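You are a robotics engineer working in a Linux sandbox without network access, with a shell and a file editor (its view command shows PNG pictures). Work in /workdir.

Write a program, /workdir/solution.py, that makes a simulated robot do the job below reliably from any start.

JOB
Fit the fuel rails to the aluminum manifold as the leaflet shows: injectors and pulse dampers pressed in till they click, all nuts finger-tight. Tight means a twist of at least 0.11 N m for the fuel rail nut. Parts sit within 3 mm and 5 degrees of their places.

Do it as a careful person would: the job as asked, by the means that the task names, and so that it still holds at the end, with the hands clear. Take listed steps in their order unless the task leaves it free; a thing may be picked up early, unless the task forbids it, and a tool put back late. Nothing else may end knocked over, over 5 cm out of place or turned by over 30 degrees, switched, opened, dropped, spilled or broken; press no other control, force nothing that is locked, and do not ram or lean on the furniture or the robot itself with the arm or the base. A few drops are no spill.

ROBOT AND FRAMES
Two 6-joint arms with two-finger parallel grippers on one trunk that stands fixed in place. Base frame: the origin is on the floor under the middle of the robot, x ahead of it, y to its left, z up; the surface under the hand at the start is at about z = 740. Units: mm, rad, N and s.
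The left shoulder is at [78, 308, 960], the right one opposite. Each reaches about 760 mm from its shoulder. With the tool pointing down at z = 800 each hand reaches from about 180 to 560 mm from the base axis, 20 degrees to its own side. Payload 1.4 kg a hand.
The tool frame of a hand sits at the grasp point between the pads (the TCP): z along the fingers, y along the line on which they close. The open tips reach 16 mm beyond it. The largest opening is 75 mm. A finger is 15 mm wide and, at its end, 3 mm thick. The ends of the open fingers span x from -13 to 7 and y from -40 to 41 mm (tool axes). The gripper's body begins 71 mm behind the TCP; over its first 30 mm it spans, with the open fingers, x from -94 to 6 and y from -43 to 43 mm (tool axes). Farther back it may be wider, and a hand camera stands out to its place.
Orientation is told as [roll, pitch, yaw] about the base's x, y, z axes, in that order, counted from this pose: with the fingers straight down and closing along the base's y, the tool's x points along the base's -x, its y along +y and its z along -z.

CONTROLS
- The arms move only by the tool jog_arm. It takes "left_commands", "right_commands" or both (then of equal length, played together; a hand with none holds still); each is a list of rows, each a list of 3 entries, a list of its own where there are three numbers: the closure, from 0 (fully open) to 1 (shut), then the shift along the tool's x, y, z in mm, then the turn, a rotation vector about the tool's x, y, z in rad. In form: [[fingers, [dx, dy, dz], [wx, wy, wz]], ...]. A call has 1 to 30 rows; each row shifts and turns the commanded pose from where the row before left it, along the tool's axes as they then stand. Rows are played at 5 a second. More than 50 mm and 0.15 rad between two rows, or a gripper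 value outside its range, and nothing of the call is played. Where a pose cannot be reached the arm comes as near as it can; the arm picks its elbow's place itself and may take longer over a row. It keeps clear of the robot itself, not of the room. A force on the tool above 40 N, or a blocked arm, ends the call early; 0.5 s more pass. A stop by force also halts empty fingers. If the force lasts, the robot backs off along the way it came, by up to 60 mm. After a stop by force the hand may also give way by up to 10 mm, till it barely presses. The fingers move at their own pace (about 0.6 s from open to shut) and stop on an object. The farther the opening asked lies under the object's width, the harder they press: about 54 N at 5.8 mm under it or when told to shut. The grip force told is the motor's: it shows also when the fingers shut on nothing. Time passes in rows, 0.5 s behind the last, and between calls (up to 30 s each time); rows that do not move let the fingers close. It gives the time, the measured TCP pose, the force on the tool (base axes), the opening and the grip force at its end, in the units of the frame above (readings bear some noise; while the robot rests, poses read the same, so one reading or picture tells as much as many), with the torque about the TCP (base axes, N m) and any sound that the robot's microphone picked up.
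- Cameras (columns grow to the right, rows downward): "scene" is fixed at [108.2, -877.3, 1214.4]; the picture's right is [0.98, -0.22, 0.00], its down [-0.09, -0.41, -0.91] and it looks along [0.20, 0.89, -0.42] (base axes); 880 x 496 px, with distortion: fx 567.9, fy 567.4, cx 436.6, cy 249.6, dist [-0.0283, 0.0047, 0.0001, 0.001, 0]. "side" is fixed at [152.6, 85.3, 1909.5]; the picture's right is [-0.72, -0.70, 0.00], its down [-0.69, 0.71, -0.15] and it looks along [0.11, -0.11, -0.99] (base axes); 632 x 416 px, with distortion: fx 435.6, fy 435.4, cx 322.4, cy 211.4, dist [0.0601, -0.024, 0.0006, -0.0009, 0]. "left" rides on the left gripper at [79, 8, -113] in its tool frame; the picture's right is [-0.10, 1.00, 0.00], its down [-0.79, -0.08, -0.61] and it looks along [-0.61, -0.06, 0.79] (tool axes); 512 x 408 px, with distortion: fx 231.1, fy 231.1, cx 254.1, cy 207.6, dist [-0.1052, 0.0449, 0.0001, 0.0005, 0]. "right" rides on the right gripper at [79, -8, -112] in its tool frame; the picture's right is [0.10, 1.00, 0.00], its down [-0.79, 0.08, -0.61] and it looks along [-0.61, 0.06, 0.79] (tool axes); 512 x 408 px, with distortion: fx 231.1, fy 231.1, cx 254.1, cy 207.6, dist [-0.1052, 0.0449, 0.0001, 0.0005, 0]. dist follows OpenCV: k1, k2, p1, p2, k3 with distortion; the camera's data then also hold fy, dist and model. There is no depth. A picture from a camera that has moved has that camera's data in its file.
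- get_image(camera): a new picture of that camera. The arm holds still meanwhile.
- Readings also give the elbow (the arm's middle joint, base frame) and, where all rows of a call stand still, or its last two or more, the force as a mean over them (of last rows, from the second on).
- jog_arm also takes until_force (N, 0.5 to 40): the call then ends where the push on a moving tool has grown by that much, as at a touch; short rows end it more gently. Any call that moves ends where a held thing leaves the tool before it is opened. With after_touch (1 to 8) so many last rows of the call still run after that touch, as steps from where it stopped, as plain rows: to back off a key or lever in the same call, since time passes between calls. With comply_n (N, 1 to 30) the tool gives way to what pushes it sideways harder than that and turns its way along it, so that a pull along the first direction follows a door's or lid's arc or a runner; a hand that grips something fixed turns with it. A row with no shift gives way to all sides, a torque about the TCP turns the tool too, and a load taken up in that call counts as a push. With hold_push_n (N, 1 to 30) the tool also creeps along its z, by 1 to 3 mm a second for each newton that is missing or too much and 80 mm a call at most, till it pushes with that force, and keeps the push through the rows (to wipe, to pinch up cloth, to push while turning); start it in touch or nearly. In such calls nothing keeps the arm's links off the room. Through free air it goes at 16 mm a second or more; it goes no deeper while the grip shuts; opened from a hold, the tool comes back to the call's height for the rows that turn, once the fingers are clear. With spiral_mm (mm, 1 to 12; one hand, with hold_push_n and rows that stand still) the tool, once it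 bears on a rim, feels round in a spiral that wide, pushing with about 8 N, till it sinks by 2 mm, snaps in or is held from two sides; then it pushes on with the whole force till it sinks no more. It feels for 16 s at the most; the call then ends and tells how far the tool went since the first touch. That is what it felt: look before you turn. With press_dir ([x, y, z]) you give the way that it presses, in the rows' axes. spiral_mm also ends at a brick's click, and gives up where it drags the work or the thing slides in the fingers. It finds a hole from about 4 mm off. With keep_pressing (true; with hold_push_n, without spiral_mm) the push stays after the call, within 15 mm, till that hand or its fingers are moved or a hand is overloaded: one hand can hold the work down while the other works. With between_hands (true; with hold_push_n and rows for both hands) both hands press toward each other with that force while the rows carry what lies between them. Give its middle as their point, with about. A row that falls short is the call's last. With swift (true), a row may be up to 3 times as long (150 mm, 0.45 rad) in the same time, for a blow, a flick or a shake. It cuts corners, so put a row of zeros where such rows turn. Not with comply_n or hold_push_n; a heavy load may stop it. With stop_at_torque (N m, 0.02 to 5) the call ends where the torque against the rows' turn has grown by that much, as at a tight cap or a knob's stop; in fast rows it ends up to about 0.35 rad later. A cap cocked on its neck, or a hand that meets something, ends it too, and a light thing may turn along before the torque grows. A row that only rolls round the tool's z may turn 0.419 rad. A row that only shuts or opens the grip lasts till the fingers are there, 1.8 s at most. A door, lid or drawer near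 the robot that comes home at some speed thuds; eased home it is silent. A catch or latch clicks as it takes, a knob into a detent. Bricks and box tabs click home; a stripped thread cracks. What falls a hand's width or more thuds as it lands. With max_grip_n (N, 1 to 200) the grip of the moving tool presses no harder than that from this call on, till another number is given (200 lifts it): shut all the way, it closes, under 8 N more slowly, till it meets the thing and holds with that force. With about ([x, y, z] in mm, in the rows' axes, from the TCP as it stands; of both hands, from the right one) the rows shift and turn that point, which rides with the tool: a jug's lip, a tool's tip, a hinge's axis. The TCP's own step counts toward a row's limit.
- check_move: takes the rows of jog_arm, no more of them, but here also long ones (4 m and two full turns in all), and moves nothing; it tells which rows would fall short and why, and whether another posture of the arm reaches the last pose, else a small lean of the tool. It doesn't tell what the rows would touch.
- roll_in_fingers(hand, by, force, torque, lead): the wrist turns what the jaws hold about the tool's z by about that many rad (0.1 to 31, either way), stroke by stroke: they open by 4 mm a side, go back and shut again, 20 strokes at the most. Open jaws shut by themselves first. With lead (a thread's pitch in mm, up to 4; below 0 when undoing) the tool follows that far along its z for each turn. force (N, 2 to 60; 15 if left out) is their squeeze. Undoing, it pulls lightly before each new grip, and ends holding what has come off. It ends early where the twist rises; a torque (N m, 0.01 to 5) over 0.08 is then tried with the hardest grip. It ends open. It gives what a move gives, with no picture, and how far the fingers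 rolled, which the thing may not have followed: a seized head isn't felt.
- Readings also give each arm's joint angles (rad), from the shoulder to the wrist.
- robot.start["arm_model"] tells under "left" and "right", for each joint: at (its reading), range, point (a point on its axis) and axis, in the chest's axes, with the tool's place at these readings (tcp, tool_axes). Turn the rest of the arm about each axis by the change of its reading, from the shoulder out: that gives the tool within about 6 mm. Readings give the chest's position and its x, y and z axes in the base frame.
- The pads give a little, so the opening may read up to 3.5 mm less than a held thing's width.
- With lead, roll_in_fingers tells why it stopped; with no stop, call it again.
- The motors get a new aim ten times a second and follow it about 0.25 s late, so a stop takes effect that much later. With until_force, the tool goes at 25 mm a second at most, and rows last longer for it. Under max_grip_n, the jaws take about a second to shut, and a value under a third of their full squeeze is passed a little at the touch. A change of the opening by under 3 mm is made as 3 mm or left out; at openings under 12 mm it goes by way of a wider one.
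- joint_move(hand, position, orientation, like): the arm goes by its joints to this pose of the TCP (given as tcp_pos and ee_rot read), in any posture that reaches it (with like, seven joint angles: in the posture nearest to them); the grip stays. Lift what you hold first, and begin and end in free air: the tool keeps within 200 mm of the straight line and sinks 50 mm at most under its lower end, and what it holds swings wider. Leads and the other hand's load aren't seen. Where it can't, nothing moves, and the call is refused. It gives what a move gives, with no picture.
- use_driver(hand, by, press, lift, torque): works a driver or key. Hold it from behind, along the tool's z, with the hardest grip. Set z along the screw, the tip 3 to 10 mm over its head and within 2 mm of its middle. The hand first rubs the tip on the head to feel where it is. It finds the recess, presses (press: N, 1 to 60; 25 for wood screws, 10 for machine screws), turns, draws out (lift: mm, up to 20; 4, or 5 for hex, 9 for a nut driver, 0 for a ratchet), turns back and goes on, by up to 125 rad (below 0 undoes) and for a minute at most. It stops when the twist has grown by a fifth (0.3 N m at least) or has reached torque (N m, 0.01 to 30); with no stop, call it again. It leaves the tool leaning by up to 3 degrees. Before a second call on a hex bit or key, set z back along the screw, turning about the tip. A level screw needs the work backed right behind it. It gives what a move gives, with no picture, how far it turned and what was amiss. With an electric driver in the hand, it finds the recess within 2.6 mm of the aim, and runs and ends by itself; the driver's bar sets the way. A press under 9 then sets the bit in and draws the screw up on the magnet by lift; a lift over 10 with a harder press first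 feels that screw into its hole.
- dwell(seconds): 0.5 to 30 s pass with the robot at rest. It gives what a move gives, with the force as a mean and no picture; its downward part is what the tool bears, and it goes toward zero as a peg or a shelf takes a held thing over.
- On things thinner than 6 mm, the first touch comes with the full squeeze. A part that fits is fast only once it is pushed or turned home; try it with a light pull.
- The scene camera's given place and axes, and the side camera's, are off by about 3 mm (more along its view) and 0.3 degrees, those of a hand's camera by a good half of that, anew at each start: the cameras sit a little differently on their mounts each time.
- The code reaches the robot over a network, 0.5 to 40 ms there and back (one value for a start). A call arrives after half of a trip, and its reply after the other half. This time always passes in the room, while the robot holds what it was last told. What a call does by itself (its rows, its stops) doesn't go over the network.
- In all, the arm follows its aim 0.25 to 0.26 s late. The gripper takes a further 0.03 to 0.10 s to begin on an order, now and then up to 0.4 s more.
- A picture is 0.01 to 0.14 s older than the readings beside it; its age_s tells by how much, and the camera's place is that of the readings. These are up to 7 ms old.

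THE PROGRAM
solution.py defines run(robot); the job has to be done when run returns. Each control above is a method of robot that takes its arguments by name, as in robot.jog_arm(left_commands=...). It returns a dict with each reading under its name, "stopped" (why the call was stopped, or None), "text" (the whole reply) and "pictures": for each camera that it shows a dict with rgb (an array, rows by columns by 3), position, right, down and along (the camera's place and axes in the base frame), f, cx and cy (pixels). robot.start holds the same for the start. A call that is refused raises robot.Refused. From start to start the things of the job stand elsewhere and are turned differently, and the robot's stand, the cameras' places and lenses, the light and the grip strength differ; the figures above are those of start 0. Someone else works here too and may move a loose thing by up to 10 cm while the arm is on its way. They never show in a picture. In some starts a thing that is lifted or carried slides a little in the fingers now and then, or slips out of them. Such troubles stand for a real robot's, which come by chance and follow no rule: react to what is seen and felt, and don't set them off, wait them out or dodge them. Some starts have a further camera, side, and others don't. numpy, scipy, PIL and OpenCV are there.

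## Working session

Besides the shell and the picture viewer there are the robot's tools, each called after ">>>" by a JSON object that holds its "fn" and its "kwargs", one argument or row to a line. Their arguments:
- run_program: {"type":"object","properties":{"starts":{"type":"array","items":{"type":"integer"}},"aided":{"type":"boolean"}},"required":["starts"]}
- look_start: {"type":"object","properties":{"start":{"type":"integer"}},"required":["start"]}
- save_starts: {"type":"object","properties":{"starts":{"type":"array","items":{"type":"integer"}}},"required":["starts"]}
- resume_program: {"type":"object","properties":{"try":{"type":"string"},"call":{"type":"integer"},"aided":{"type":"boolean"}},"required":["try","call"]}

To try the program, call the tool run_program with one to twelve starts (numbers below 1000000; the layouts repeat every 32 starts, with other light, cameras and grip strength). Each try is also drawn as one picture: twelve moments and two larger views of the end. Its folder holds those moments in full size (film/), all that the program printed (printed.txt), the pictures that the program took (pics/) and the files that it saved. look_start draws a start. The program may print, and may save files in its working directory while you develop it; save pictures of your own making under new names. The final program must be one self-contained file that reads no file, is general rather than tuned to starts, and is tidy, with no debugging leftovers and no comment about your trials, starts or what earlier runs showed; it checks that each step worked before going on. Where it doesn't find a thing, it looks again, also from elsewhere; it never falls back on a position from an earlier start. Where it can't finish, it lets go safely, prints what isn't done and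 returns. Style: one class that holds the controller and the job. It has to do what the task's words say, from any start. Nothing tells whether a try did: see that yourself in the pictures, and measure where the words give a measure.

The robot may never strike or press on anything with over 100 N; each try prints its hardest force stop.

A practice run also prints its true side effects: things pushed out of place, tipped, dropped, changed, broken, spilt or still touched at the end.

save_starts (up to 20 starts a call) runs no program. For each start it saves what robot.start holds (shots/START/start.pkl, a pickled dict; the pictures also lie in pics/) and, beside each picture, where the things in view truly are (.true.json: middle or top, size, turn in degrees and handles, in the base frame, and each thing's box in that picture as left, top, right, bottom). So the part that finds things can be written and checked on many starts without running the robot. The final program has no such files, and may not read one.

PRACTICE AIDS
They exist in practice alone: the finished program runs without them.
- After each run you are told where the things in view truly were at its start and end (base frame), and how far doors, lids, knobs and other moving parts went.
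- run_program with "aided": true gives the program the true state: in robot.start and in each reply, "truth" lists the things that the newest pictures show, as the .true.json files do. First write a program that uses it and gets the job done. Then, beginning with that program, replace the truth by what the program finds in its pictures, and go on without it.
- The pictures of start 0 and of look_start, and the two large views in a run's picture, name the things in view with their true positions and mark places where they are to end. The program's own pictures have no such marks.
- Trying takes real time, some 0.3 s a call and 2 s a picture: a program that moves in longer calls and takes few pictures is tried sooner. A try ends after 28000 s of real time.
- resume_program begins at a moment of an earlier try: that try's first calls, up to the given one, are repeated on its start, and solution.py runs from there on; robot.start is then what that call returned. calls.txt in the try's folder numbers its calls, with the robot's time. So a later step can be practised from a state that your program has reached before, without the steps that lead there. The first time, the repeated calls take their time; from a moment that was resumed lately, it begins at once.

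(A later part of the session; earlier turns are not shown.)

```bash
cd /workdir && ls && wc -l src/*.py && cat exp.py && cat stub.py
```

```text
M.pkl
__pycache__
ba0.py
brass.pkl
build.py
cal1.py
cal2.py
cal3.py
cal4.py
cal5.py
cal7.pkl
cal7b.pkl
core.py
crop.py
dev.py
e1.py
e2.py
e3.py
e4.py
e5.py
e6.py
e7.py
ed.py
exp.py
exp_half.py
fake.py
final.py
grip0.py
gripP.pkl
groups.pkl
kin0.py
lg.sh
lib.py
m.py
make_final.py
man0.py
man1.py
man2.py
man32.pkl
manP.pkl
man_poses.pkl
mm.py
partP.pkl
parts0.py
pcal.py
pics
pk.py
pposes.pkl
runs
seg.sh
shots
solution.py
spy.py
src
src_ctx10
src_ctx5
src_ctx6
src_ctx8
src_ctx9
start0
stub.py
t1.py
t10.py
t11.py
t12.py
t13.py
t14.py
t15.py
t16.py
t17.py
t18.py
t19.py
t2.py
t20.py
t21.py
t22.py
t23.py
t24.py
t3.py
t4.py
t5.py
t6.py
t7.py
t8.py
t9.py
tab.py
tilt.pkl
top.txt
truth.pkl
v
vw.py
   198 src/a_geometry.py
   200 src/b_arm.py
   173 src/c_vision.py
   205 src/d_parts.py
   247 src/e_finder.py
   184 src/f_plan.py
   604 src/g_job.py
   710 src/h_hand.py
    27 src/z_dev.py
  2548 total
from spy import *
LIMIT=1100
def cls(t): return 0 if t<30 else 1 if t>150 else 2
class J(Job):
    def attempt(s,*a):
        try: r=Job.attempt(s,*a)
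        except Exception: traceback.print_exc();r=False;s.bad=getattr(s,'bad',0)+3
        s.bad=getattr(s,'bad',0)+(not r)
        if s.bad>14: raise KeyboardInterrupt
        return r
    def off(s): return np.r_[(s.bench[:2,3]/50).round()*50-s.bench[:2,3],0]
    def near(s,p,r=22):
        T=[t for t in s.robot.truth or [] if ('nut' in t['name'] or 'damper' in t['name']) and np.linalg.norm((p+s.off()-t['centre'])[:2])<r]
        return min(T,key=lambda t:np.linalg.norm((p+s.off()-t['centre'])[:2]),default=None)
    def look(s,arm):
        v=Job.look(s,arm);v.truth=s.robot.truth
        if s.boards: pickle.dump(dict(truth=v.truth,off=s.off(),manifold=s.manifold,boards=[T for _,T in s.boards],parts=[(p.kind.name,p.pose) for p in s.parts],held=arm.held and (arm.held.kind.name,arm.grasp)),open(f'views/../truth{v.number}.pkl','wb'))
        return v
    def identify(s,view,patch,paint,known=()):
        keep=s.robot.truth;s.robot.truth=view.truth;t=s.near(patch.spot) if paint=='brass' else None;s.robot.truth=keep
        if not t: return Job.identify(s,view,patch,paint,known)
        R={n:s.kinds[n].rests for n in ('nut','damper')};c=cls(t['tilt'])
        for n in R: s.kinds[n].rests=[R[n][c]]
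        try: return Job.identify(s,view,patch,paint,[(k,T) for k,T in known if cls(np.degrees(np.arccos(np.clip(T[2,2],-1,1))))==c])
        finally:
            for n in R: s.kinds[n].rests=R[n]
    def tighten(s,seat): seat.done=True
    def install(s,hold):
        if hold.arm.held.kind.name=='nut': return Job.install(s,hold)
        s.hover(hold);hold.site.anchor.done=True;p=hold.arm.held;hold.arm.way_out=None;s.put_back(hold.arm);s.odd=[q for q in s.odd if q is not p];p.ok=1
    def let_go(s,hold):
        Job.let_go(s,hold)
    def loose(s,kind=None):
        L=Job.loose(s,kind)
        return [p for p in L if not getattr(p,'ok',0)] if kind else L
    def assemble(s):
        s.get_bearings();checkpoint(s,'bearings');s.odd=[]
        B=[p for p in s.loose() if p.kind.paint=='brass'];B.sort(key=lambda p:p.pose[2,2])
        for k,p in enumerate(B):
            for _ in range(3 if p.pose[2,2]<.9 else 1):
                if s.listed(p): s.inspect(p);log('INSP',p.kind.name,p.pose[:3,3],round(p.pose[2,2],1),round(p.merit,2))
        for p in s.loose():
            if p.kind.paint=='brass':
                p.ok=p.pose[2,2]>.9
                if not p.ok: s.odd.append(p)
        checkpoint(s,'inspected');rnd=np.random.default_rng(start_no())
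        for name in ('nut','damper'):
            for k in rnd.permutation(len(s.seats[name]))[:len(s.loose(s.kinds[name]))]: s.fill(s.kinds[name],s.seats[name][k])
def hook(s,hold,move,views):
    a=hold.arm;T=inverse(move)@views[0].pose@inverse(true_mount(a))@inverse(a.grasp)
    c=apply(T,a.held.kind.shape.middle);ah=unit(hold.blind*[1,1,0]);A=np.array([ah,np.cross(Z,ah),Z]);t=s.near(c)
    if t: log('   TRUE',len(views),A@(c+s.off()-t['centre']),'tilt',t['tilt'],'est',round(np.degrees(np.arccos(np.clip(T[2,2],-1,1)))),'blind',round(hold.blind[2],2))
def run(robot):
    j=J(Spy(robot));core.JOB[0]=j;core.DEBUG=Dbg();core.HOOK[1]=hook
    try: j.run()
    except Exception: traceback.print_exc()
    log('END',round(time.time()-core.T0),'s real',round(time.process_time()),'s cpu')
import sys,os,threading,time,re
os.environ['OMP_NUM_THREADS']='1';os.environ['OPENBLAS_NUM_THREADS']='1'
sys.path.insert(0,'/workdir')
def run(robot):
    sys.stdout=sys.stderr=open('out.txt','w')
    src=open('/workdir/exp.py').read();limit=int((re.findall(r'LIMIT=(\d+)',src) or [900])[0])
    t=threading.Timer(limit+120,lambda:os._exit(3));t.daemon=True;t.start()
    g={};exec(src,g);sys.modules['spy'].END[0]=time.time()+limit
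    try: g['run'](robot)
    except KeyboardInterrupt: print('WATCHDOG')
    finally: t.cancel();sys.stdout.flush()
```

```bash
cd /workdir && cat src/h_hand.py
```

```text
    # ----- Handling -----

    def stations(self, part):
        """The sites where a part can be set down to be taken anew."""
        kind, scene = part.kind, self.scene(without=[part])
        cells = bench_cells(self.bench, 15, 10.0)
        room = np.minimum(clearance(cells, scene, 180), bench_margin(self.bench, cells) - 15) - kind.shape.radius
        out = np.linalg.norm(cells[:, None, :2] - [shoulder(side)[:2] for side in SIDES.values()], axis=2)
        merit = np.minimum(room, 45) / 15 - np.abs(out.min(1) - 350) / 80 + 1.5 * (out.max(1) < 560)
        merit += np.minimum(bench_margin(self.bench, cells), 110) / 25
        merit = np.where((room > 16) & (cells[:, 0] > 225), merit, -np.inf)
        sites = []
        for _ in range(3 if kind.name == "rail" else 9):
            if np.isinf(merit.max()):
                break
            spot = cells[merit.argmax()]
            merit[np.linalg.norm(cells - spot, axis=1) < 75] = -np.inf
            for rest in kind.rests:
                for yaw in SPINS[:1 if kind.round and abs(rest.up[2]) > 0.9 else None:2]:
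                    T = yaw @ swing(rest.up, Z)
                    tipped = [set_down(kind, turn(rest.tilt * axis) @ T, (*spot[:2], BENCH))
                              for axis in SPINS[::2, :3, 0] if rest.tilt and abs(axis @ T[:3, 2]) < 0.1]
                    sites.append(site(set_down(kind, T, (*spot[:2], BENCH)), toll=rest.toll, tipped=tipped))
        for T in self.sockets(kind) if kind.name == "injector" else ():
            if clearance(apply(T, [(0, 0, 30)]), scene, 30)[0] > 10:
                sites += [site(T @ yaw, COLLAR, 1.0, RACK) for yaw in SPINS[::2]]
        return sites

    def depth_of(self, part):
        """How far a loose part has to be lifted to be out of the hole that it stands in."""
        point = apply(part.pose, part.kind.shape.corners)
        point = point[point[:, 2].argmin()]
        return max(max(self.levels_at(point, 0)) - point[2], 0.0)

    def plan(self, part, seat, arm=None, makeshift=False):
        """The cost and the holds that bring a part to a seat, from where it lies or from the hand of an arm."""
        sites = [site(part.pose, self.depth_of(part), shunned=part.shunned),
                 site(self.manifold @ seat.place, seat.depth, anchor=seat, shunned=seat.shunned)]
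        scene, more, held = self.scene(without=[part]), [], None
        if arm:
            held = int(arm is self.arms[1])
            more = [Record(tools=[arm.grasp], widths=[arm.opening], demerits=[0.0], plays=[min(PLAY, WIDEST - arm.opening)])]
        elif makeshift:
            more = makeshift_grasps(self.arms, part, sites[0].depth, scene, self.random)
        cost, holds = plan_moves(self.arms, part.kind, sites, scene, more, held)
        if cost > (5 if arm else 9):
            cost, holds = plan_moves(self.arms, part.kind, sites + self.stations(part), scene, more, held)
        return cost, holds

    def confirm(self, part, views):
        """Refines a resting part's pose from near pictures, and gives the small move that it made."""
        kind, T, scene = part.kind, part.pose, self.scene(without=[part])
        found = fit(views[:1], kind.shape, T, resting_prior(T), scene, (10, 7, 5, 3, 2, 2), most=300)
        if len(views) > 1:
            found = fit(views, kind.shape, found.pose, stiffness([6, 6, 3], [0.025, 0.025, 0.3]), scene, (5, 4, 3, 2, 2), T, 300)
        merit = found.score * paint_shown(views[0], kind, found.pose, scene)[1]
        old, new = apply(T, kind.shape.middle), apply(found.pose, kind.shape.middle)
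        log("   confirm", kind.name, round(merit, 2), np.array(found.scores), new - old)
        DEBUG.append((views[-1], kind, found))
        if merit < 0.33 and not (self.doubt(part, views[0]) and part.kind is kind and
                                 clearance(apply(part.pose, kind.spots), [(kind.shape, found.pose)]).max() < 1):
            raise Mishap("the part isn't where it was")
        twist = swing(T[:3, 2], found.pose[:3, 2]) if kind.round else found.pose @ inverse(T)
        yaw = 0 if kind.round and abs(T[2, 2]) > 0.9 else turn_of(twist)[2]
        move = shift(new - old) @ turn(yaw * Z, old)
        part.pose = move @ T
        return move

    def measure_grasp(self, arm, view, doubt=1.0):
        """Finds how the held part sits in the fingers; gives whether it is seen."""
        kind, tool = arm.held.kind, view.pose @ inverse(true_mount(arm))
        T = tool @ inverse(arm.grasp if doubt > 1 else arm.first_grasp)
        spread = np.array([2.5 * doubt, 0.7, 2.5 * doubt, 0.03, 0.1 * doubt, 0.03])
        prior = stiffness(spread[:3], spread[3:], tool[:3, :3])
        own = T[:3, 2] if kind.name == "injector" else T[:3, 0] * (kind.name == "rail")
        turns = np.linalg.inv(prior[3:, 3:]) + np.outer(own, own) * (0.1 * doubt) ** 2
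        prior[3:, 3:] = np.linalg.inv(turns)
        prior, best = pivoted(prior, tool[:3, 3] - T[:3, 3]), None
        for attempt in range(8):
            step = self.random.normal(0, 1.5 * spread) * (attempt > 0)
            guess = tool @ shift(step[:3]) @ turn(step[3:]) @ inverse(arm.grasp)
            found = fit([view], kind.shape, guess, prior, self.scene(), (8, 5, 3, 2, 2), mean=T, most=300)
            best = found if best is None or found.score > best.score else best
            if best.score > 0.55:
                break
        change = inverse(arm.grasp) @ inverse(best.pose) @ tool
        log("   grasp", attempt, round(best.score, 2), round(best.count), change[:3, 3], turn_of(change) * 57)
        DEBUG.append((view, kind, best))
        seen = best.score > 0.3 or best.score > 0.15 and np.linalg.norm(difference(best.pose, T) * [1, 1, 1, 30, 30, 30]) < 2
        if seen:
            arm.grasp = inverse(best.pose) @ tool
            if np.linalg.norm(difference(best.pose, T) * [1, 1, 1, 50, 50, 50]) > 3:
                arm.first_grasp = arm.grasp
        return seen

    def face(self, part, hold):
        """Brings the hand before a part that it is to take, as far open as there is room for.

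        Gives the picture from there and, where that is taken from low down, one from higher up before it.
        """
        arm, scene = hold.arm, self.scene(without=[part])
        angles = readings_for(arm, hold.pose @ hold.grasp @ np.array([shift(0, 0, -back) for back in (0, 15, STAND_OFF)]))
        plays = [play for play in (18, 15, 12, hold.play) if hold.play <= play <= max(WIDEST - hold.width, hold.play)]
        rooms = [room_for(arm, angles, scene, hold.width + play, horizon=4).min() for play in plays]
        hold.play = next(play for play, room in zip(plays, rooms) if not room < rooms[-1] - 0.2)
        arm.closure = max(1 - (hold.width + hold.play) / WIDEST, 0.0)
        tool, views = hold.pose @ hold.grasp @ shift(0, 0, -STAND_OFF), []
        higher = readings_for(arm, shift(0, 0, 60) @ tool)
        if (not part.seat and unit((tool @ arm.mount)[:3, 3] - apply(part.pose, part.kind.shape.middle))[2] < 0.55
                and slack(arm, higher) > 0 and self.room(arm, higher, scene) > 3):
            self.go(arm, higher)
            views.append(self.look(arm))
        self.go(arm, angles[-1])
        return views + [self.look(arm)]

    def close_on(self, part, hold, target):
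        """Comes in to the target and shuts the fingers on the part."""
        arm, way = hold.arm, target[:3, 2]
        arm.way_out = lambda: self.let_go(hold)
        self.glide(arm, self.settle(arm, target @ shift(0, 0, 7 - STAND_OFF), -7 * way, 1.5) @ target, speed=0.25)
        if np.linalg.norm((inverse(target) @ self.tool(arm))[:3, 3] * [1, 0.7, 0.5]) > 1.2:
            self.settle(arm, target, -8 * way, 1.1, tries=2)
        miss, part.worth = (inverse(target) @ self.tool(arm))[:3, 3], 0.1
        if miss[2] < -6:
            log("   blocked", miss)
            raise Mishap("the fingers don't get round the part")
        self.grip(arm, 0, max_grip_n=14 if part.kind.name == "nut" else 200)
        log("   shut", round(arm.opening, 1), round(hold.width, 1), round(hold.play), miss)
        if not -5 < arm.opening - hold.width < 2.5:
            raise Mishap("the fingers didn't meet the part as they should")
        arm.held, arm.grasp, part.worth = part, hold.grasp @ shift(miss[0], 0, miss[2]), 0.5

    def take(self, part, hold):
        """Picks a part up as planned."""
        arm, target = hold.arm, hold.pose @ hold.grasp
        part.shunned.append((arm, target))
        views = [view for view in self.face(part, hold)
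                 if shown(view, apply(part.pose, part.kind.spots), self.scene(without=[part])).mean() > 0.2]
        if views:
            target = self.confirm(part, views) @ target
        self.close_on(part, hold, target)
        arm.source, arm.taken_at, arm.first_grasp, arm.tries, arm.way_out = hold, self.tool(arm), arm.grasp, 0, None
        self.glide(arm, shift(0, 0, hold.site.depth + HOVER) @ self.tool(arm))
        if part.kind.name == "nut":
            self.grip(arm, 0, max_grip_n=200)
        self.measure_grasp(arm, self.look(arm))

    def doubt(self, part, view):
        """Gives whether a picture shows a listed part anew; if it doesn't, the part has to be looked for."""
        part.worth = 0.1
        self.notice(view)
        shown_anew = part.worth > 0.1
        if not shown_anew and self.listed(part) and not self.inspect(part):
            self.leads.append(apply(part.pose, part.kind.shape.middle))
        return shown_anew

    def let_go(self, hold):
        """Opens the fingers and draws them back."""
        arm, tool = hold.arm, self.tool(hold.arm)
        if arm.held:
            arm.held.pose, arm.held = tool @ inverse(arm.grasp), None
        arm.way_out = None
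        self.grip(arm, hold.width + hold.play)
        self.glide(arm, tool @ shift(0, 0, -STAND_OFF))

    def put_back(self, arm):
        """Returns the held part to where it was taken."""
        part, hold = arm.held, arm.source
        self.go(arm, readings_for(arm, shift(0, 0, hold.site.depth + HOVER) @ arm.taken_at))
        self.settle(arm, shift(0, 0, hold.site.depth + 3) @ arm.taken_at, 6 * Z)
        self.glide(arm, arm.taken_at, speed=0.15)
        self.let_go(hold)
        self.doubt(part, self.look(arm))

    def lose(self, arm):
        """Notes that a part has left the fingers: it may be in the seat under it, else it has to be looked for."""
        part, arm.held = arm.held, None
        part.pose = self.tool(arm) @ inverse(arm.grasp)
        for seat in self.seats[part.kind.name]:
            if not (part.seat or seat.part) and np.hypot(*(self.manifold @ seat.place - part.pose)[:2, 3]) < 15:
                self.occupy(seat, part)
        if not part.seat:
            self.leads.append(apply(part.pose, part.kind.shape.middle))
            self.forget(part)

    def anchor_seen(self, view, anchor):
        """How the picture shows the manifold or the board that a site belongs to moved from its listed pose."""
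        if anchor is None:
            return np.eye(4)
        shape, T = next(((board.shape, T) for board, T in self.boards if board is anchor), (MANIFOLD, self.manifold))
        scene = [thing for thing in self.scene() if thing[0] is not shape] + self.loads()
        tilt = 0.01 if shape is MANIFOLD else 0.003
        found = fit([view], shape, T, stiffness([4, 4, 2], [tilt, tilt, 0.01]), scene, (8, 5, 3, 2, 2), most=900)
        if found.score < 0.45:
            wider = fit([view], shape, T, stiffness([15, 15, 2], [tilt, tilt, 0.06]), scene, (24, 16, 10, 6, 4, 3, 2, 2))
            found = max(found, wider, key=lambda found: found.score)
        log("   anchor", round(found.score, 2), round(found.count), difference(found.pose, T) * [1, 1, 1, 57, 57, 57])
        DEBUG.append((view, Record(shape=shape, name="anchor"), found))
        if found.score < (0.35 if shape is MANIFOLD else 0.2):
            if found.count < 25:
                return np.eye(4)
            self.remedy = self.seek_manifold if shape is MANIFOLD else self.survey
            raise Mishap("the place for the part isn't where it was")
        if found.score > 0.45 and np.linalg.norm(difference(found.pose, T) * [1, 1, 0, 0, 0, 120]) > 6:
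            if shape is MANIFOLD:
                self.move_manifold(found.pose)
            self.boards = [(board, levelled(found.pose) if board is anchor else U) for board, U in self.boards]
            raise Mishap("the place for the part has moved")
        return found.pose @ inverse(T)

    def look_aside(self, arm):
        """A picture of what an arm holds by the other hand, across the first one's line of sight; or None."""
        other, kind, tool = self.other(arm), arm.held.kind, self.tool(arm)
        T = tool @ inverse(arm.grasp)
        options = self.viewpoints(other, T[:3, 3], (170, 260), 2500, lowest=60)[:150]
        if not len(options):
            return None
        eyes, spots = (true_frames(other, options)[:, 6] @ other.mount)[:, :3, 3], apply(T, kind.spots[:30])
        scene = self.scene() + self.shapes_of(arm)
        shares = [(cast(eye, unit(spots - eye), scene)[0] > np.linalg.norm(spots - eye, axis=1)).mean() for eye in eyes]
        across = np.cross(unit(eyes - T[:3, 3]), unit((tool @ arm.mount - T)[:3, 3]))
        merits = np.linalg.norm(across, axis=1) * np.sqrt(shares) / np.linalg.norm(eyes - T[:3, 3], axis=1)
        view = self.look(other) if self.attempt(self.travel, other, options[merits.argmax()]) else None
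        log("   aside", len(options), unit(eyes[merits.argmax()] - T[:3, 3]), round(merits.max() * 200, 2), round(shares[merits.argmax()], 2))
        self.park(other)
        return view

    def measure_depth(self, arm, tool, way, view):
        """Finds from a side view how far along a line of sight the held part sits; gives whether it is seen."""
        kind, T, scene, fits = arm.held.kind, tool @ inverse(arm.grasp), self.scene(), []
        prior = stiffness([1.2, 1.2, 2], 0.02, swing(Z, way)[:3, :3])
        for depth in range(-8, 9, 2):
            found = fit([view], kind.shape, shift(depth * way) @ T, prior, scene, (3, 2, 2), most=200)
            depth, painted = way @ (found.pose - T)[:3, 3], paint_shown(view, kind, found.pose, scene)[1]
            fits.append((found.score * np.sqrt(found.count) * painted * np.exp(-(depth / 12) ** 2), depth))
        merit, depth = max(fits)
        log("   depth", round(merit, 2), round(depth, 1))
        if merit > 0.5:
            arm.grasp = arm.first_grasp = inverse(shift((depth + 0.4) * way) @ T) @ tool
        return merit > 0.5

    def sight(self, hold):
        """Measures the held part and its site in one picture; gives the pose that the part is to take.

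        A picture tells least along its line of sight. Where that matters, the other hand takes a second one.
        """
        arm, anchor = hold.arm, hold.site.anchor
        view = self.look(arm)
        move = self.anchor_seen(view, anchor)
        if not (self.measure_grasp(arm, view) or self.measure_grasp(arm, view, 2.5)):
< truncated lines 252-419 >
...all(self, hold):
        """Puts the held part into its seat. An injector is only stood there, a nut only started."""
        arm, part, seat, clicks = hold.arm, hold.arm.held, hold.site.anchor, self.clicks
        seat.shunned.append((arm, hold.pose @ arm.grasp))
        if part.kind.name == "nut":
            self.start_nut(hold)
        else:
            place = self.hover(hold)
            self.lower(hold, place, 2.0 if part.kind.name == "injector" else -1.5)
            if part.kind.name == "spacer" and self.offset(arm, place)[2] > seat.depth - 12:
                raise Mishap("the spacer doesn't go down")
            if part.kind.name == "rail":
                self.push_rail_down(arm, place)
            if part.kind.name == "damper" and self.clicks == clicks:
                self.click_in(arm, place)
            seat.done = part.kind.name == "damper" or part.kind.name == "injector" and self.clicks > clicks
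        arm.held = None
        self.occupy(seat, part)
        self.let_go(hold)

    def leave(self, hold):
        """Sets the held part down at a station."""
        part, place = hold.arm.held, self.hover(hold)
        self.lower(hold, place)
        self.let_go(hold)
        part.pose, part.shunned = hold.site.pose if hold.tipped else place, []
        if hold.tipped:
            self.doubt(part, self.look(hold.arm))

    def occupy(self, seat, part):
        part.pose, part.seat, seat.part, seat.shunned = self.manifold @ seat.place, seat, part, []

    def vacate(self, seat):
        """Notes that a part has left its seat, and where to look for it."""
        self.forget(seat.part)
        self.leads.append(seat.part.pose[:3, 3])
        seat.part, seat.shunned = None, []

    # ----- Checking and pressing home -----

    def sight_seated(self, seat, view):
        """Finds how the part of a seat stands, and gives how the picture shows the manifold moved."""
        part, kind, move = seat.part, seat.part.kind, self.anchor_seen(view, seat)
        place, scene = move @ self.manifold @ seat.place, self.scene(without=[part])
        tilt, twist = 0.01 if kind.name == "nut" else 0.04, 0.6 * (kind.name == "injector")
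        prior = stiffness([0.8, 0.8, 1.5 if twist else 3], [tilt, tilt, 0.01 + twist / 2])
        found = max((fit([view], kind.pinched, place @ shift(0, 0, height) @ spin(2, yaw), prior, scene, (5, 4, 3, 2, 2), most=400)
                     for height in seat.heights for yaw in np.unique(np.linspace(-twist, twist, 7))), key=lambda found: found.score)
        share, painted = paint_shown(view, kind, found.pose, scene)
        off = inverse(place) @ found.pose
        log("   seated", kind.name, np.array([found.score, share, painted]), difference(found.pose, place) * [1, 1, 1, 57, 57, 57])
        DEBUG.append((view, Record(shape=kind.pinched, name=kind.name), found))
        if share > 0.1 and painted * (0.3 + found.score) < 0.2:
            self.vacate(seat)
            raise Mishap(f"the {kind.name} isn't in its place")
        height = off[2, 3]
        if kind.name == "nut":  # its turns tell its height better than a picture, which shows it rather low
            height = np.clip((part.pose - self.manifold @ seat.place)[2, 3], height - 1, height + 4)
        part.pose = (self.manifold @ seat.place @ shift(0, 0, np.clip(height, seat.heights[0], seat.heights[-1]))
                     @ spin(2, heading(off[:3, 0]) * bool(twist)))
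        return move

    def finish(self, seat):
        """Looks at a part that was put into its seat, and presses it home unless it is there."""
        part, place, name = seat.part, self.manifold @ seat.place, seat.part.kind.name

        def demerit(ways):
            if name == "injector":
                return 5 * np.abs(ways @ self.manifold[:3, 0]) + 2 * (1 - ways[:, 2])
            return 6 * np.abs(ways[:, 2] - 0.6)

        view = self.look_at(part, apply(place, (6, 0, 45) if name == "injector" else part.kind.shape.middle),
                            (200, 250) if name == "rail" else (140, 190), demerit,
                            sorted(self.arms, key=lambda arm: np.linalg.norm(arm.tool[:3, 3] - place[:3, 3])))
        if not view:
            raise Mishap(f"the {name} can't be seen in its place")
        self.sight_seated(seat, view)
        if not (name == "spacer" or name == "rail" and (part.pose - place)[2, 3] < 2.5):
            self.press_home(seat)
        seat.done, part.pose = True, place

    def press_home(self, seat):
        """Takes a part that stands loosely in its seat anew, turns it the right way and presses it in."""
        part, kind, place = seat.part, seat.part.kind, self.manifold @ seat.place
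        sites = [site(part.pose), site(place, anchor=seat, shunned=seat.shunned, width=ACROSS_PLUG * (kind.name == "injector"))]
        holds = plan_moves(self.arms, kind, sites, self.scene(without=[part]))[1]
        if not holds:
            part.seat, seat.part = None, None
            raise Mishap(f"the {kind.name} can't be pressed as it stands")
        hold, arm = holds[0], holds[0].arm
        log("PRESS", tell(hold))
        seat.shunned.append((arm, holds[1].pose @ hold.grasp))
        move = self.anchor_seen(self.face(part, hold)[-1], seat)
        self.close_on(part, hold, move @ hold.pose @ hold.grasp)
        for _ in range(3 * (kind.name == "injector")):
            here = self.tool(arm)
            error = heading((inverse(move @ place) @ here @ inverse(arm.grasp))[:3, 0])
            log("   yaw", np.degrees(error).round(1))
            if abs(error) > 0.012:
                self.glide(arm, *[turn(-share * error * Z, apply(here @ inverse(arm.grasp), 0 * Z)) @ here for share in (0.5, 1)])
        (self.push_rail_down if kind.name == "rail" else self.click_in)(arm, move @ place)
        seat.done, arm.held = True, None
        self.let_go(hold)

    # ----- Tightening -----

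    def stroke_of(self, arm, place, grasp, scene):
        """The widest turn of the hand about a nut's axis: the heading that it starts from, its width and its strain."""
        yaws = np.radians(np.arange(0, 360, 5))
        angles = readings_for(arm, np.array([shift(0, 0, up) @ place for up in (0, 25)])[:, None] @ spin(2, yaws) @ grasp)
        free = (slack(arm, angles) > 0.035).all(0) & (angles[0, :, 2] > -1.05)
        if free.any():
            free[free] = room_for(arm, angles[0, free], scene, NUT_GAP, horizon=4) > 1
        runs = [list(rows) for able, rows in itertools.groupby(range(144), lambda k: free[k % 72]) if able]
        rows = np.array(max(runs, key=len, default=[0]))
        steps = min(len(rows) - 1, 36)
        steps -= steps % 12 if steps >= 12 else 0
        strains = np.convolve(np.nan_to_num(strain(arm, angles[0, rows % 72])), np.ones(steps + 1) / (steps + 1), "valid")
        return np.radians(5 * rows[strains.argmin() + steps]), np.radians(5 * steps), strains.min()

    def plan_strokes(self, seat):
        """The best way to turn the nut of a seat."""
        place = self.manifold @ seat.place @ shift(0, 0, seat.heights[0])
        scene, ways = self.scene(without=[seat.part]), []
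        for arm, grasp in itertools.product(self.arms, TURNING_GRASPS):
            start, width, demerit = self.stroke_of(arm, place, grasp, scene)
            demerit += 0.5 * np.arccos(-grasp[2, 2]) + sum(np.exp(-((grasp - T)[:3, :3] ** 2).sum() / 0.05)
                                                           for other, T in seat.shunned if other is arm)
            if width > 0.6:
                ways.append((demerit + 3 / width, Record(arm=arm, grasp=grasp, start=start, width=width)))
        if not ways:
            raise Mishap("no hand can turn the nut")
        return min(ways, key=lambda way: way[0])[1]

    def tighten(self, seat):
        """Runs a nut down its stud, stroke by stroke, till it is so tight that the fingers ride up its corners."""
        way, nut = self.plan_strokes(seat), seat.part
        arm, move, turned, higher = way.arm, np.eye(4), np.inf, 0.0
        log("STROKES", arm.name, np.degrees([way.start, way.width, np.arcsin(way.grasp[2, 0])]))
        seat.shunned.append((arm, way.grasp))

        def at(yaw, up=0.0):
            return shift(0, 0, higher + up) @ move @ nut.pose @ spin(2, yaw) @ way.grasp

        def left():
            return nut.pose[2, 3] - BENCH - TAB_TOP

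        def back_off():
            self.grip(arm, NUT_GAP, max_grip_n=200)
            self.glide(arm, shift(0, 0, 22) @ self.tool(arm))

        def stroke():
            """Turns the nut as far as the hand can or till the fingers ride up, and swings the open fingers back."""
            openings, drop = [arm.opening], min(way.width * PITCH / (2 * np.pi), left())
            yaws = np.linspace(way.start, way.start - way.width, int(np.ceil(way.width / 0.36)) + 1)
            for leg in [yaws[1:]] if left() > 1.5 else yaws[1:, None]:
                self.glide(arm, *[at(yaw, -drop * (way.start - yaw) / way.width) for yaw in leg], speed=0.8,
                           push=3.0 * (left() > 6.5))
                openings.append(arm.opening)
                if left() <= 1.5 and arm.opening > min(openings) + 0.55:
                    seat.firm += 1
                    break
            log("   stroke", round(left(), 1), round(higher, 1), miss, np.array(openings), arm.moment[2], seat.firm)
            nut.pose = shift(0, 0, -drop) @ nut.pose
            if seat.firm < 2:
                self.grip(arm, NUT_GAP)
                self.glide(arm, *[at(yaw) for yaw in yaws[yaws > leg[-1]][::-1]], speed=1.0)
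                self.learn_lag(arm, readings_for(arm, at(way.start - 0.2)))

        arm.closure = 1 - NUT_GAP / WIDEST
        self.go(arm, readings_for(arm, at(way.start, 22)))
        arm.way_out = back_off
        for _ in range(int(70 / max(way.width, 1.0))):
            if turned > 10:
                move, turned = self.sight_seated(seat, self.look(arm)), 0.0
            if np.linalg.norm((at(way.start) - self.tool(arm))[:3, 3]) > 1.8:
                self.settle(arm, at(way.start), 4 * Z, 1.2)
            miss = (at(way.start) - self.tool(arm))[:3, 3]
            if np.linalg.norm(miss) > 6:
                raise Mishap("the fingers don't get round the nut")
            self.grip(arm, 0, max_grip_n=NUT_GRIP)
            if 10 < arm.opening < 17:
                on_flange = arm.opening > 15.05
                stroke()
                higher, turned = np.clip(higher + (0.8 if on_flange else -0.1), -1, 3), turned + way.width
            elif arm.opening < 10 and higher > -1:
                higher = max(higher - 2, -2)
                self.grip(arm, NUT_GAP)
            else:
                log("   opening", arm.opening, miss)
                raise Mishap("the fingers didn't meet the nut as they should")
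            if seat.firm >= 2:
                break
        arm.way_out = None
        back_off()
        self.sight_seated(seat, self.look(arm))
        if seat.firm < 2 or left() > 2:
            seat.firm = 0
            raise Mishap("the nut isn't tight")
        seat.done = True

    # ----- The steps of the leaflet -----

    def fetch(self, kind, seat):
        """Picks up the part that is best brought to a seat."""
        if self.leads or not self.loose(kind):
            self.search(kind)
        for part in self.loose(kind):
            if part.worth < {"damper": np.inf, "nut": 0.45}.get(kind.name, 0.15) and not part.seen_from.any():
                self.inspect(part)
        for makeshift in (False, True, True):
            plans = [(self.plan(part, seat, makeshift=makeshift), part) for part in self.loose(kind)]
            plans = [(cost + 3 * len(part.shunned), holds, part) for (cost, holds), part in plans if holds]
            if plans:
                cost, holds, part = min(plans, key=lambda plan: plan[0])
                log("PLAN", kind.name, np.array([plan[0] for plan in plans]), " | ".join(map(tell, holds)))
                if len(part.shunned) >= 4:
                    self.forget(part)
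                    raise Mishap("the part can't be picked up")
                return self.take(part, holds[0])
        for part in self.loose(kind):
            self.inspect(part)
        self.search(kind)
        raise Mishap("no part is within reach")

    def deliver(self, arm, seat):
        """Brings the held part to its seat, or to the next station on its way there."""
        cost, holds = self.plan(arm.held, seat, arm)
        log("PLAN", round(cost, 1), " | ".join(map(tell, holds)))
        arm.tries += 1
        if not holds or arm.tries > 3:
            self.put_back(arm)
        elif len(holds) == 1:
            self.install(holds[0])
        else:
            self.leave(holds[0])

    def fill(self, kind, seat):
        """Works at a seat till it is done, going on from wherever a mishap leaves things."""
        for _ in range(30):
            if self.reply["clock"] > PATIENCE:
                raise Mishap("time is up")
            arm = next((arm for arm in self.arms if arm.held), None)
            if self.remedy:
                self.remedy = None if self.attempt(self.remedy) else self.remedy
            elif arm:
                self.attempt(self.deliver, arm, seat)
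            elif seat.part:
                self.attempt(self.tighten if kind.name == "nut" else self.finish, seat)
            else:
                self.attempt(self.fetch, kind, seat)
            if seat.done:
                log("DONE", kind.name)
                return
        raise Mishap(self.trouble)

    def get_bearings(self):
        """Finds the manifold, learns the arms' errors by it, and finds all else on the bench."""
        views = self.fixed_views(fresh=False)
        for arm in self.arms:
            self.fit_mount(arm)
        if not self.find_manifold(views):
            self.seek_manifold()
        self.fixtures = [(wedge(420), self.manifold @ shift(140, 0, 0))]
        for arm in self.arms:
            views += self.calibrate(arm)[::2]
            if len(arm.sightings) < 4:
                raise Mishap("the manifold isn't seen from the hands")
        self.find_leaflet(views)
        self.survey()

    def assemble(self):
        self.get_bearings()
        HOOK[0](self, "bearings")
        for name, row in self.seats.items():
            for seat in row:
                self.fill(self.kinds[name], seat)
            HOOK[0](self, name)

    def run(self):
        """Does the job as far as it can be done, and ends with the hands empty and clear."""
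        if not self.attempt(self.assemble):
            left = {name: sum(not seat.done for seat in row) for name, row in self.seats.items()}
            print(f"Not done ({self.trouble}):", ", ".join(f"{count} x {name}" for name, count in left.items() if count))
        for arm in self.arms:
            if arm.held:
                self.attempt(self.put_back, arm)
            self.attempt(self.park, arm)


def run(robot):
    Job(robot).run()
```

```bash
cd /workdir && sed -n 250,422p src/h_hand.py
```

```text
        move = self.anchor_seen(view, anchor)
        if not (self.measure_grasp(arm, view) or self.measure_grasp(arm, view, 2.5)):
            raise Mishap("the part isn't seen in the fingers")
        hold.blind = unit((self.tool(arm) @ inverse(arm.grasp) - view.pose)[:3, 3])
        HOOK[1](self, hold, move, [view])
        if hold.site.depth and (arm.tries > 1 or arm.held.kind.name == "nut" and hold.blind[2] > -0.6):
            aside = self.look_aside(arm)
            if aside:
                aside.pose = move @ inverse(self.anchor_seen(aside, anchor)) @ aside.pose
                aside.own = aside.own[:3] + [(shape, inverse(aside.pose) @ T) for shape, T in self.shapes_of(arm)]
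                if self.measure_depth(arm, view.pose @ inverse(true_mount(arm)), hold.blind, aside):
                    hold.blind = 0.01 * hold.blind
                HOOK[1](self, hold, move, [view, aside])
        return move @ hold.pose

    def offset(self, arm, place):
        """How far the held part's foot stands from a place."""
        return (self.tool(arm) @ inverse(arm.grasp) - place)[:3, 3]

    def rise(self, arm, place, height):
        """Lifts the hand straight up till its part would be so high over a place."""
        self.glide(arm, shift(0, 0, max(height - self.offset(arm, place)[2], 1)) @ self.tool(arm))

    def withdraw(self, hold, place):
        """Lifts the held part off its site after a mishap; one that sticks there is let go."""
        arm, depth = hold.arm, hold.site.depth
        for _ in range(2):
            if arm.held and self.attempt(self.rise, arm, place, depth + HOVER) and self.offset(arm, place)[2] > depth + 3:
                return
        if arm.held:
            self.lose(arm)
        self.let_go(hold)

    def hover(self, hold):
        """Carries the held part to just above its site, and gives the pose that it is to take there."""
        arm = hold.arm
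        self.go(arm, readings_for(arm, shift(0, 0, hold.site.depth + HOVER) @ hold.pose @ arm.grasp))
        place = self.sight(hold)
        angles = readings_for(arm, place @ arm.grasp)
        if slack(arm, angles) < -0.02 or room_for(arm, angles, self.scene(), arm.opening) < -3:
            log("   askew", slack(arm, angles))
            raise Mishap("the part sits too far askew in the fingers")
        arm.way_out = lambda: self.withdraw(hold, place)
        return place

    def seek(self, hold, place, low, is_in, reach, tries):
        """Sets the held part on the mouth of its site, each time where that most likely is, till it is found in.

        It is let down to the height low. Reach is how near it has to come.
        """
        arm, depth, touches, errors = hold.arm, hold.site.depth, [], [0 * Z]
        sight = hold.blind
        for _ in range(tries):
            step = likeliest(sight, touches, reach, 0.7 + 0.2 * arm.tries) - np.clip(np.mean(errors, axis=0), -3, 3)
            aim = shift(step) @ place @ arm.grasp
            aim = self.settle(arm, shift(0, 0, depth + 3) @ aim, 6 * Z, 0.7, inverse(arm.grasp)[:3, 3]) @ aim
            for _ in range(2):
                self.glide(arm, shift(0, 0, low) @ aim, speed=0.1)
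                if self.offset(arm, place)[2] < depth + 2:
                    break
            touches.append(self.offset(arm, place) * [1, 1, 0])
            errors.append(touches[-1] - step)
            A = np.array([unit(sight * [1, 1, 0]), np.cross(Z, unit(sight * [1, 1, 0])), Z])
            log("   peck", len(touches), round(sight[2], 2), A @ step, A @ self.offset(arm, place) - depth * Z, arm.force)
            if is_in(aim):
                log("   IN", arm.held.kind.name, len(touches), A @ self.offset(arm, place) - depth * Z)
                return
            self.rise(arm, place, depth + 7)
        raise Mishap("the part doesn't go into its place")

    def wriggle(self, arm, goal, down, aside):
        """Bears down on the held part and urges it round in a circle, so that its chamfers can guide it.

        A rail is also rocked about the line of its tabs.
        """
        foot, ways = inverse(arm.grasp)[:3, 3], np.vstack([np.zeros(3), SPINS[::3, :3, 0], SPINS[:6:3, :3, 0], np.zeros((2, 3))])
        rock = 0.05 * ways[:, 1] * (arm.held.kind.name == "rail")
        goals = [goal @ inverse(arm.grasp) @ turn(angle * X, np.array([0, -24, 29.6])) @ arm.grasp for angle in rock]
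        self.bear(arm, goals, aside * ways - down * Z, foot)

    def lower(self, hold, place, bottom=-1.5):
        """Feels the held part into the mouth of its site and lets it down as far as it goes freely."""
        arm, depth = hold.arm, hold.site.depth
        inside = depth - (6.5 if arm.held.kind.name == "rail" else 3.5 if arm.held.kind.name == "damper" else 5)

        def is_in(aim):
            if inside - 0.5 < self.offset(arm, place)[2] < depth - 1.5:
                self.glide(arm, shift(0, 0, inside - 6.5) @ aim, speed=0.1)
                log("      deeper", self.offset(arm, place) - depth * Z, arm.force)
            for aside in (2.5, 4.0) if arm.held.kind.name != "injector" else ():
                if self.offset(arm, place)[2] > inside - 0.5 and np.hypot(*self.offset(arm, place)[:2]) < 4:
                    self.wriggle(arm, shift(0, 0, depth - 3) @ aim, 5, aside)
                    log("      wriggle", self.offset(arm, place) - depth * Z, arm.force)
            off = self.offset(arm, place)
            return off[2] < inside and np.hypot(*off[:2]) < 6

        if depth:
            self.seek(hold, place, inside - 3, is_in, 1.6, 3 + 2 * arm.tries)
        here = self.tool(arm) if depth else place @ arm.grasp
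        for height in (24, 11, bottom) if depth > 30 else (bottom,):
            self.glide(arm, shift(0, 0, height + (place @ arm.grasp - here)[2, 3]) @ here, speed=0.15)
            if self.offset(arm, place)[2] > height + 4:
                break
        log("   down", difference(self.tool(arm) @ inverse(arm.grasp), place) * [1, 1, 1, 57, 57, 57], arm.force)

    def press(self, arm, place, most):
        """Pushes the held part down, harder and harder till it clicks, and eases off; gives how high it stayed."""
        here, foot, clicks = self.tool(arm), inverse(arm.grasp)[:3, 3], self.clicks
        for low in np.arange(0, most, 8.0):
            self.bear(arm, [here] * 4, np.outer(low + np.array([3, 6, 8, 8]), -Z), foot)
            height = self.offset(arm, place)[2]
            log("   press", low + 8, round(height, 1), difference(self.tool(arm), here) * [1, 1, 1, 57, 57, 57], arm.force)
            if self.clicks > clicks:
                break
        self.bear(arm, [here] * 4, np.outer([0.6 * low, 0.3 * low, 1, 1], -Z), foot)
        return height

    def holds_fast(self, arm):
        """Whether the held part withstands a light pull."""
        here, foot = self.tool(arm), inverse(arm.grasp)[:3, 3]
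        self.bear(arm, [here] * 5, np.outer([2, 4, 6, 6, 6], Z), foot)
        risen = (self.tool(arm) - here)[2, 3]
        self.glide(arm, here, speed=0.15)
        log("   pull", risen)
        return risen < 4.5

    def click_in(self, arm, place):
        """Presses the held injector or damper in till it clicks."""
        clicks = self.clicks
        try:
            self.press(arm, place, 32)
        except Mishap:
            if not arm.held:
                raise
        if self.clicks == clicks and not (self.offset(arm, place)[2] < 3 and self.holds_fast(arm)):
            raise Mishap("the part doesn't click")

    def push_rail_down(self, arm, place):
        """Presses the cups of the held rail onto the injectors."""
        for allowed in (-0.5, 1.5, 3.0):
            if self.press(arm, place, 16) < allowed:
                return
            self.wriggle(arm, self.tool(arm), 9, 4)
            log("      wriggle", self.offset(arm, place), arm.force)
        raise Mishap("the rail doesn't sit on the injectors")

    def screw(self, arm, angle):
        """Turns the held nut clockwise about its axis, bearing down on it."""
        here = self.tool(arm)
        centre = apply(here @ inverse(arm.grasp), 0 * Z)
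        self.glide(arm, *[turn(-yaw * Z, centre) @ here for yaw in np.linspace(0, angle, 8)[1:]], speed=0.6, push=4.0)

    def start_nut(self, hold):
        """Sets a nut on the tip of its stud and turns it till the thread has caught it."""
        arm, place, depth = hold.arm, self.manifold @ hold.site.anchor.place, hold.site.depth
        start, width, _ = self.stroke_of(arm, place, arm.grasp, self.scene())
        log("RANGE", np.degrees([start, width]))
        if width < 0.5:
            raise Mishap("the nut can't be turned in this grasp")

        def is_in(aim):
            self.screw(arm, 0.5)
            return self.holds_fast(arm)

        hold.pose = place @ spin(2, start)
        self.seek(hold, self.hover(hold), depth - 4.3, is_in, 1.0, 4)
        if width > 0.9:
            self.screw(arm, width - 0.7)

    def install(self, hold):
        """Puts the held part into its seat. An injector is only stood there, a nut only started."""
        arm, part, seat, clicks = hold.arm, hold.arm.held, hold.site.anchor, self.clicks
        seat.shunned.append((arm, hold.pose @ arm.grasp))
```

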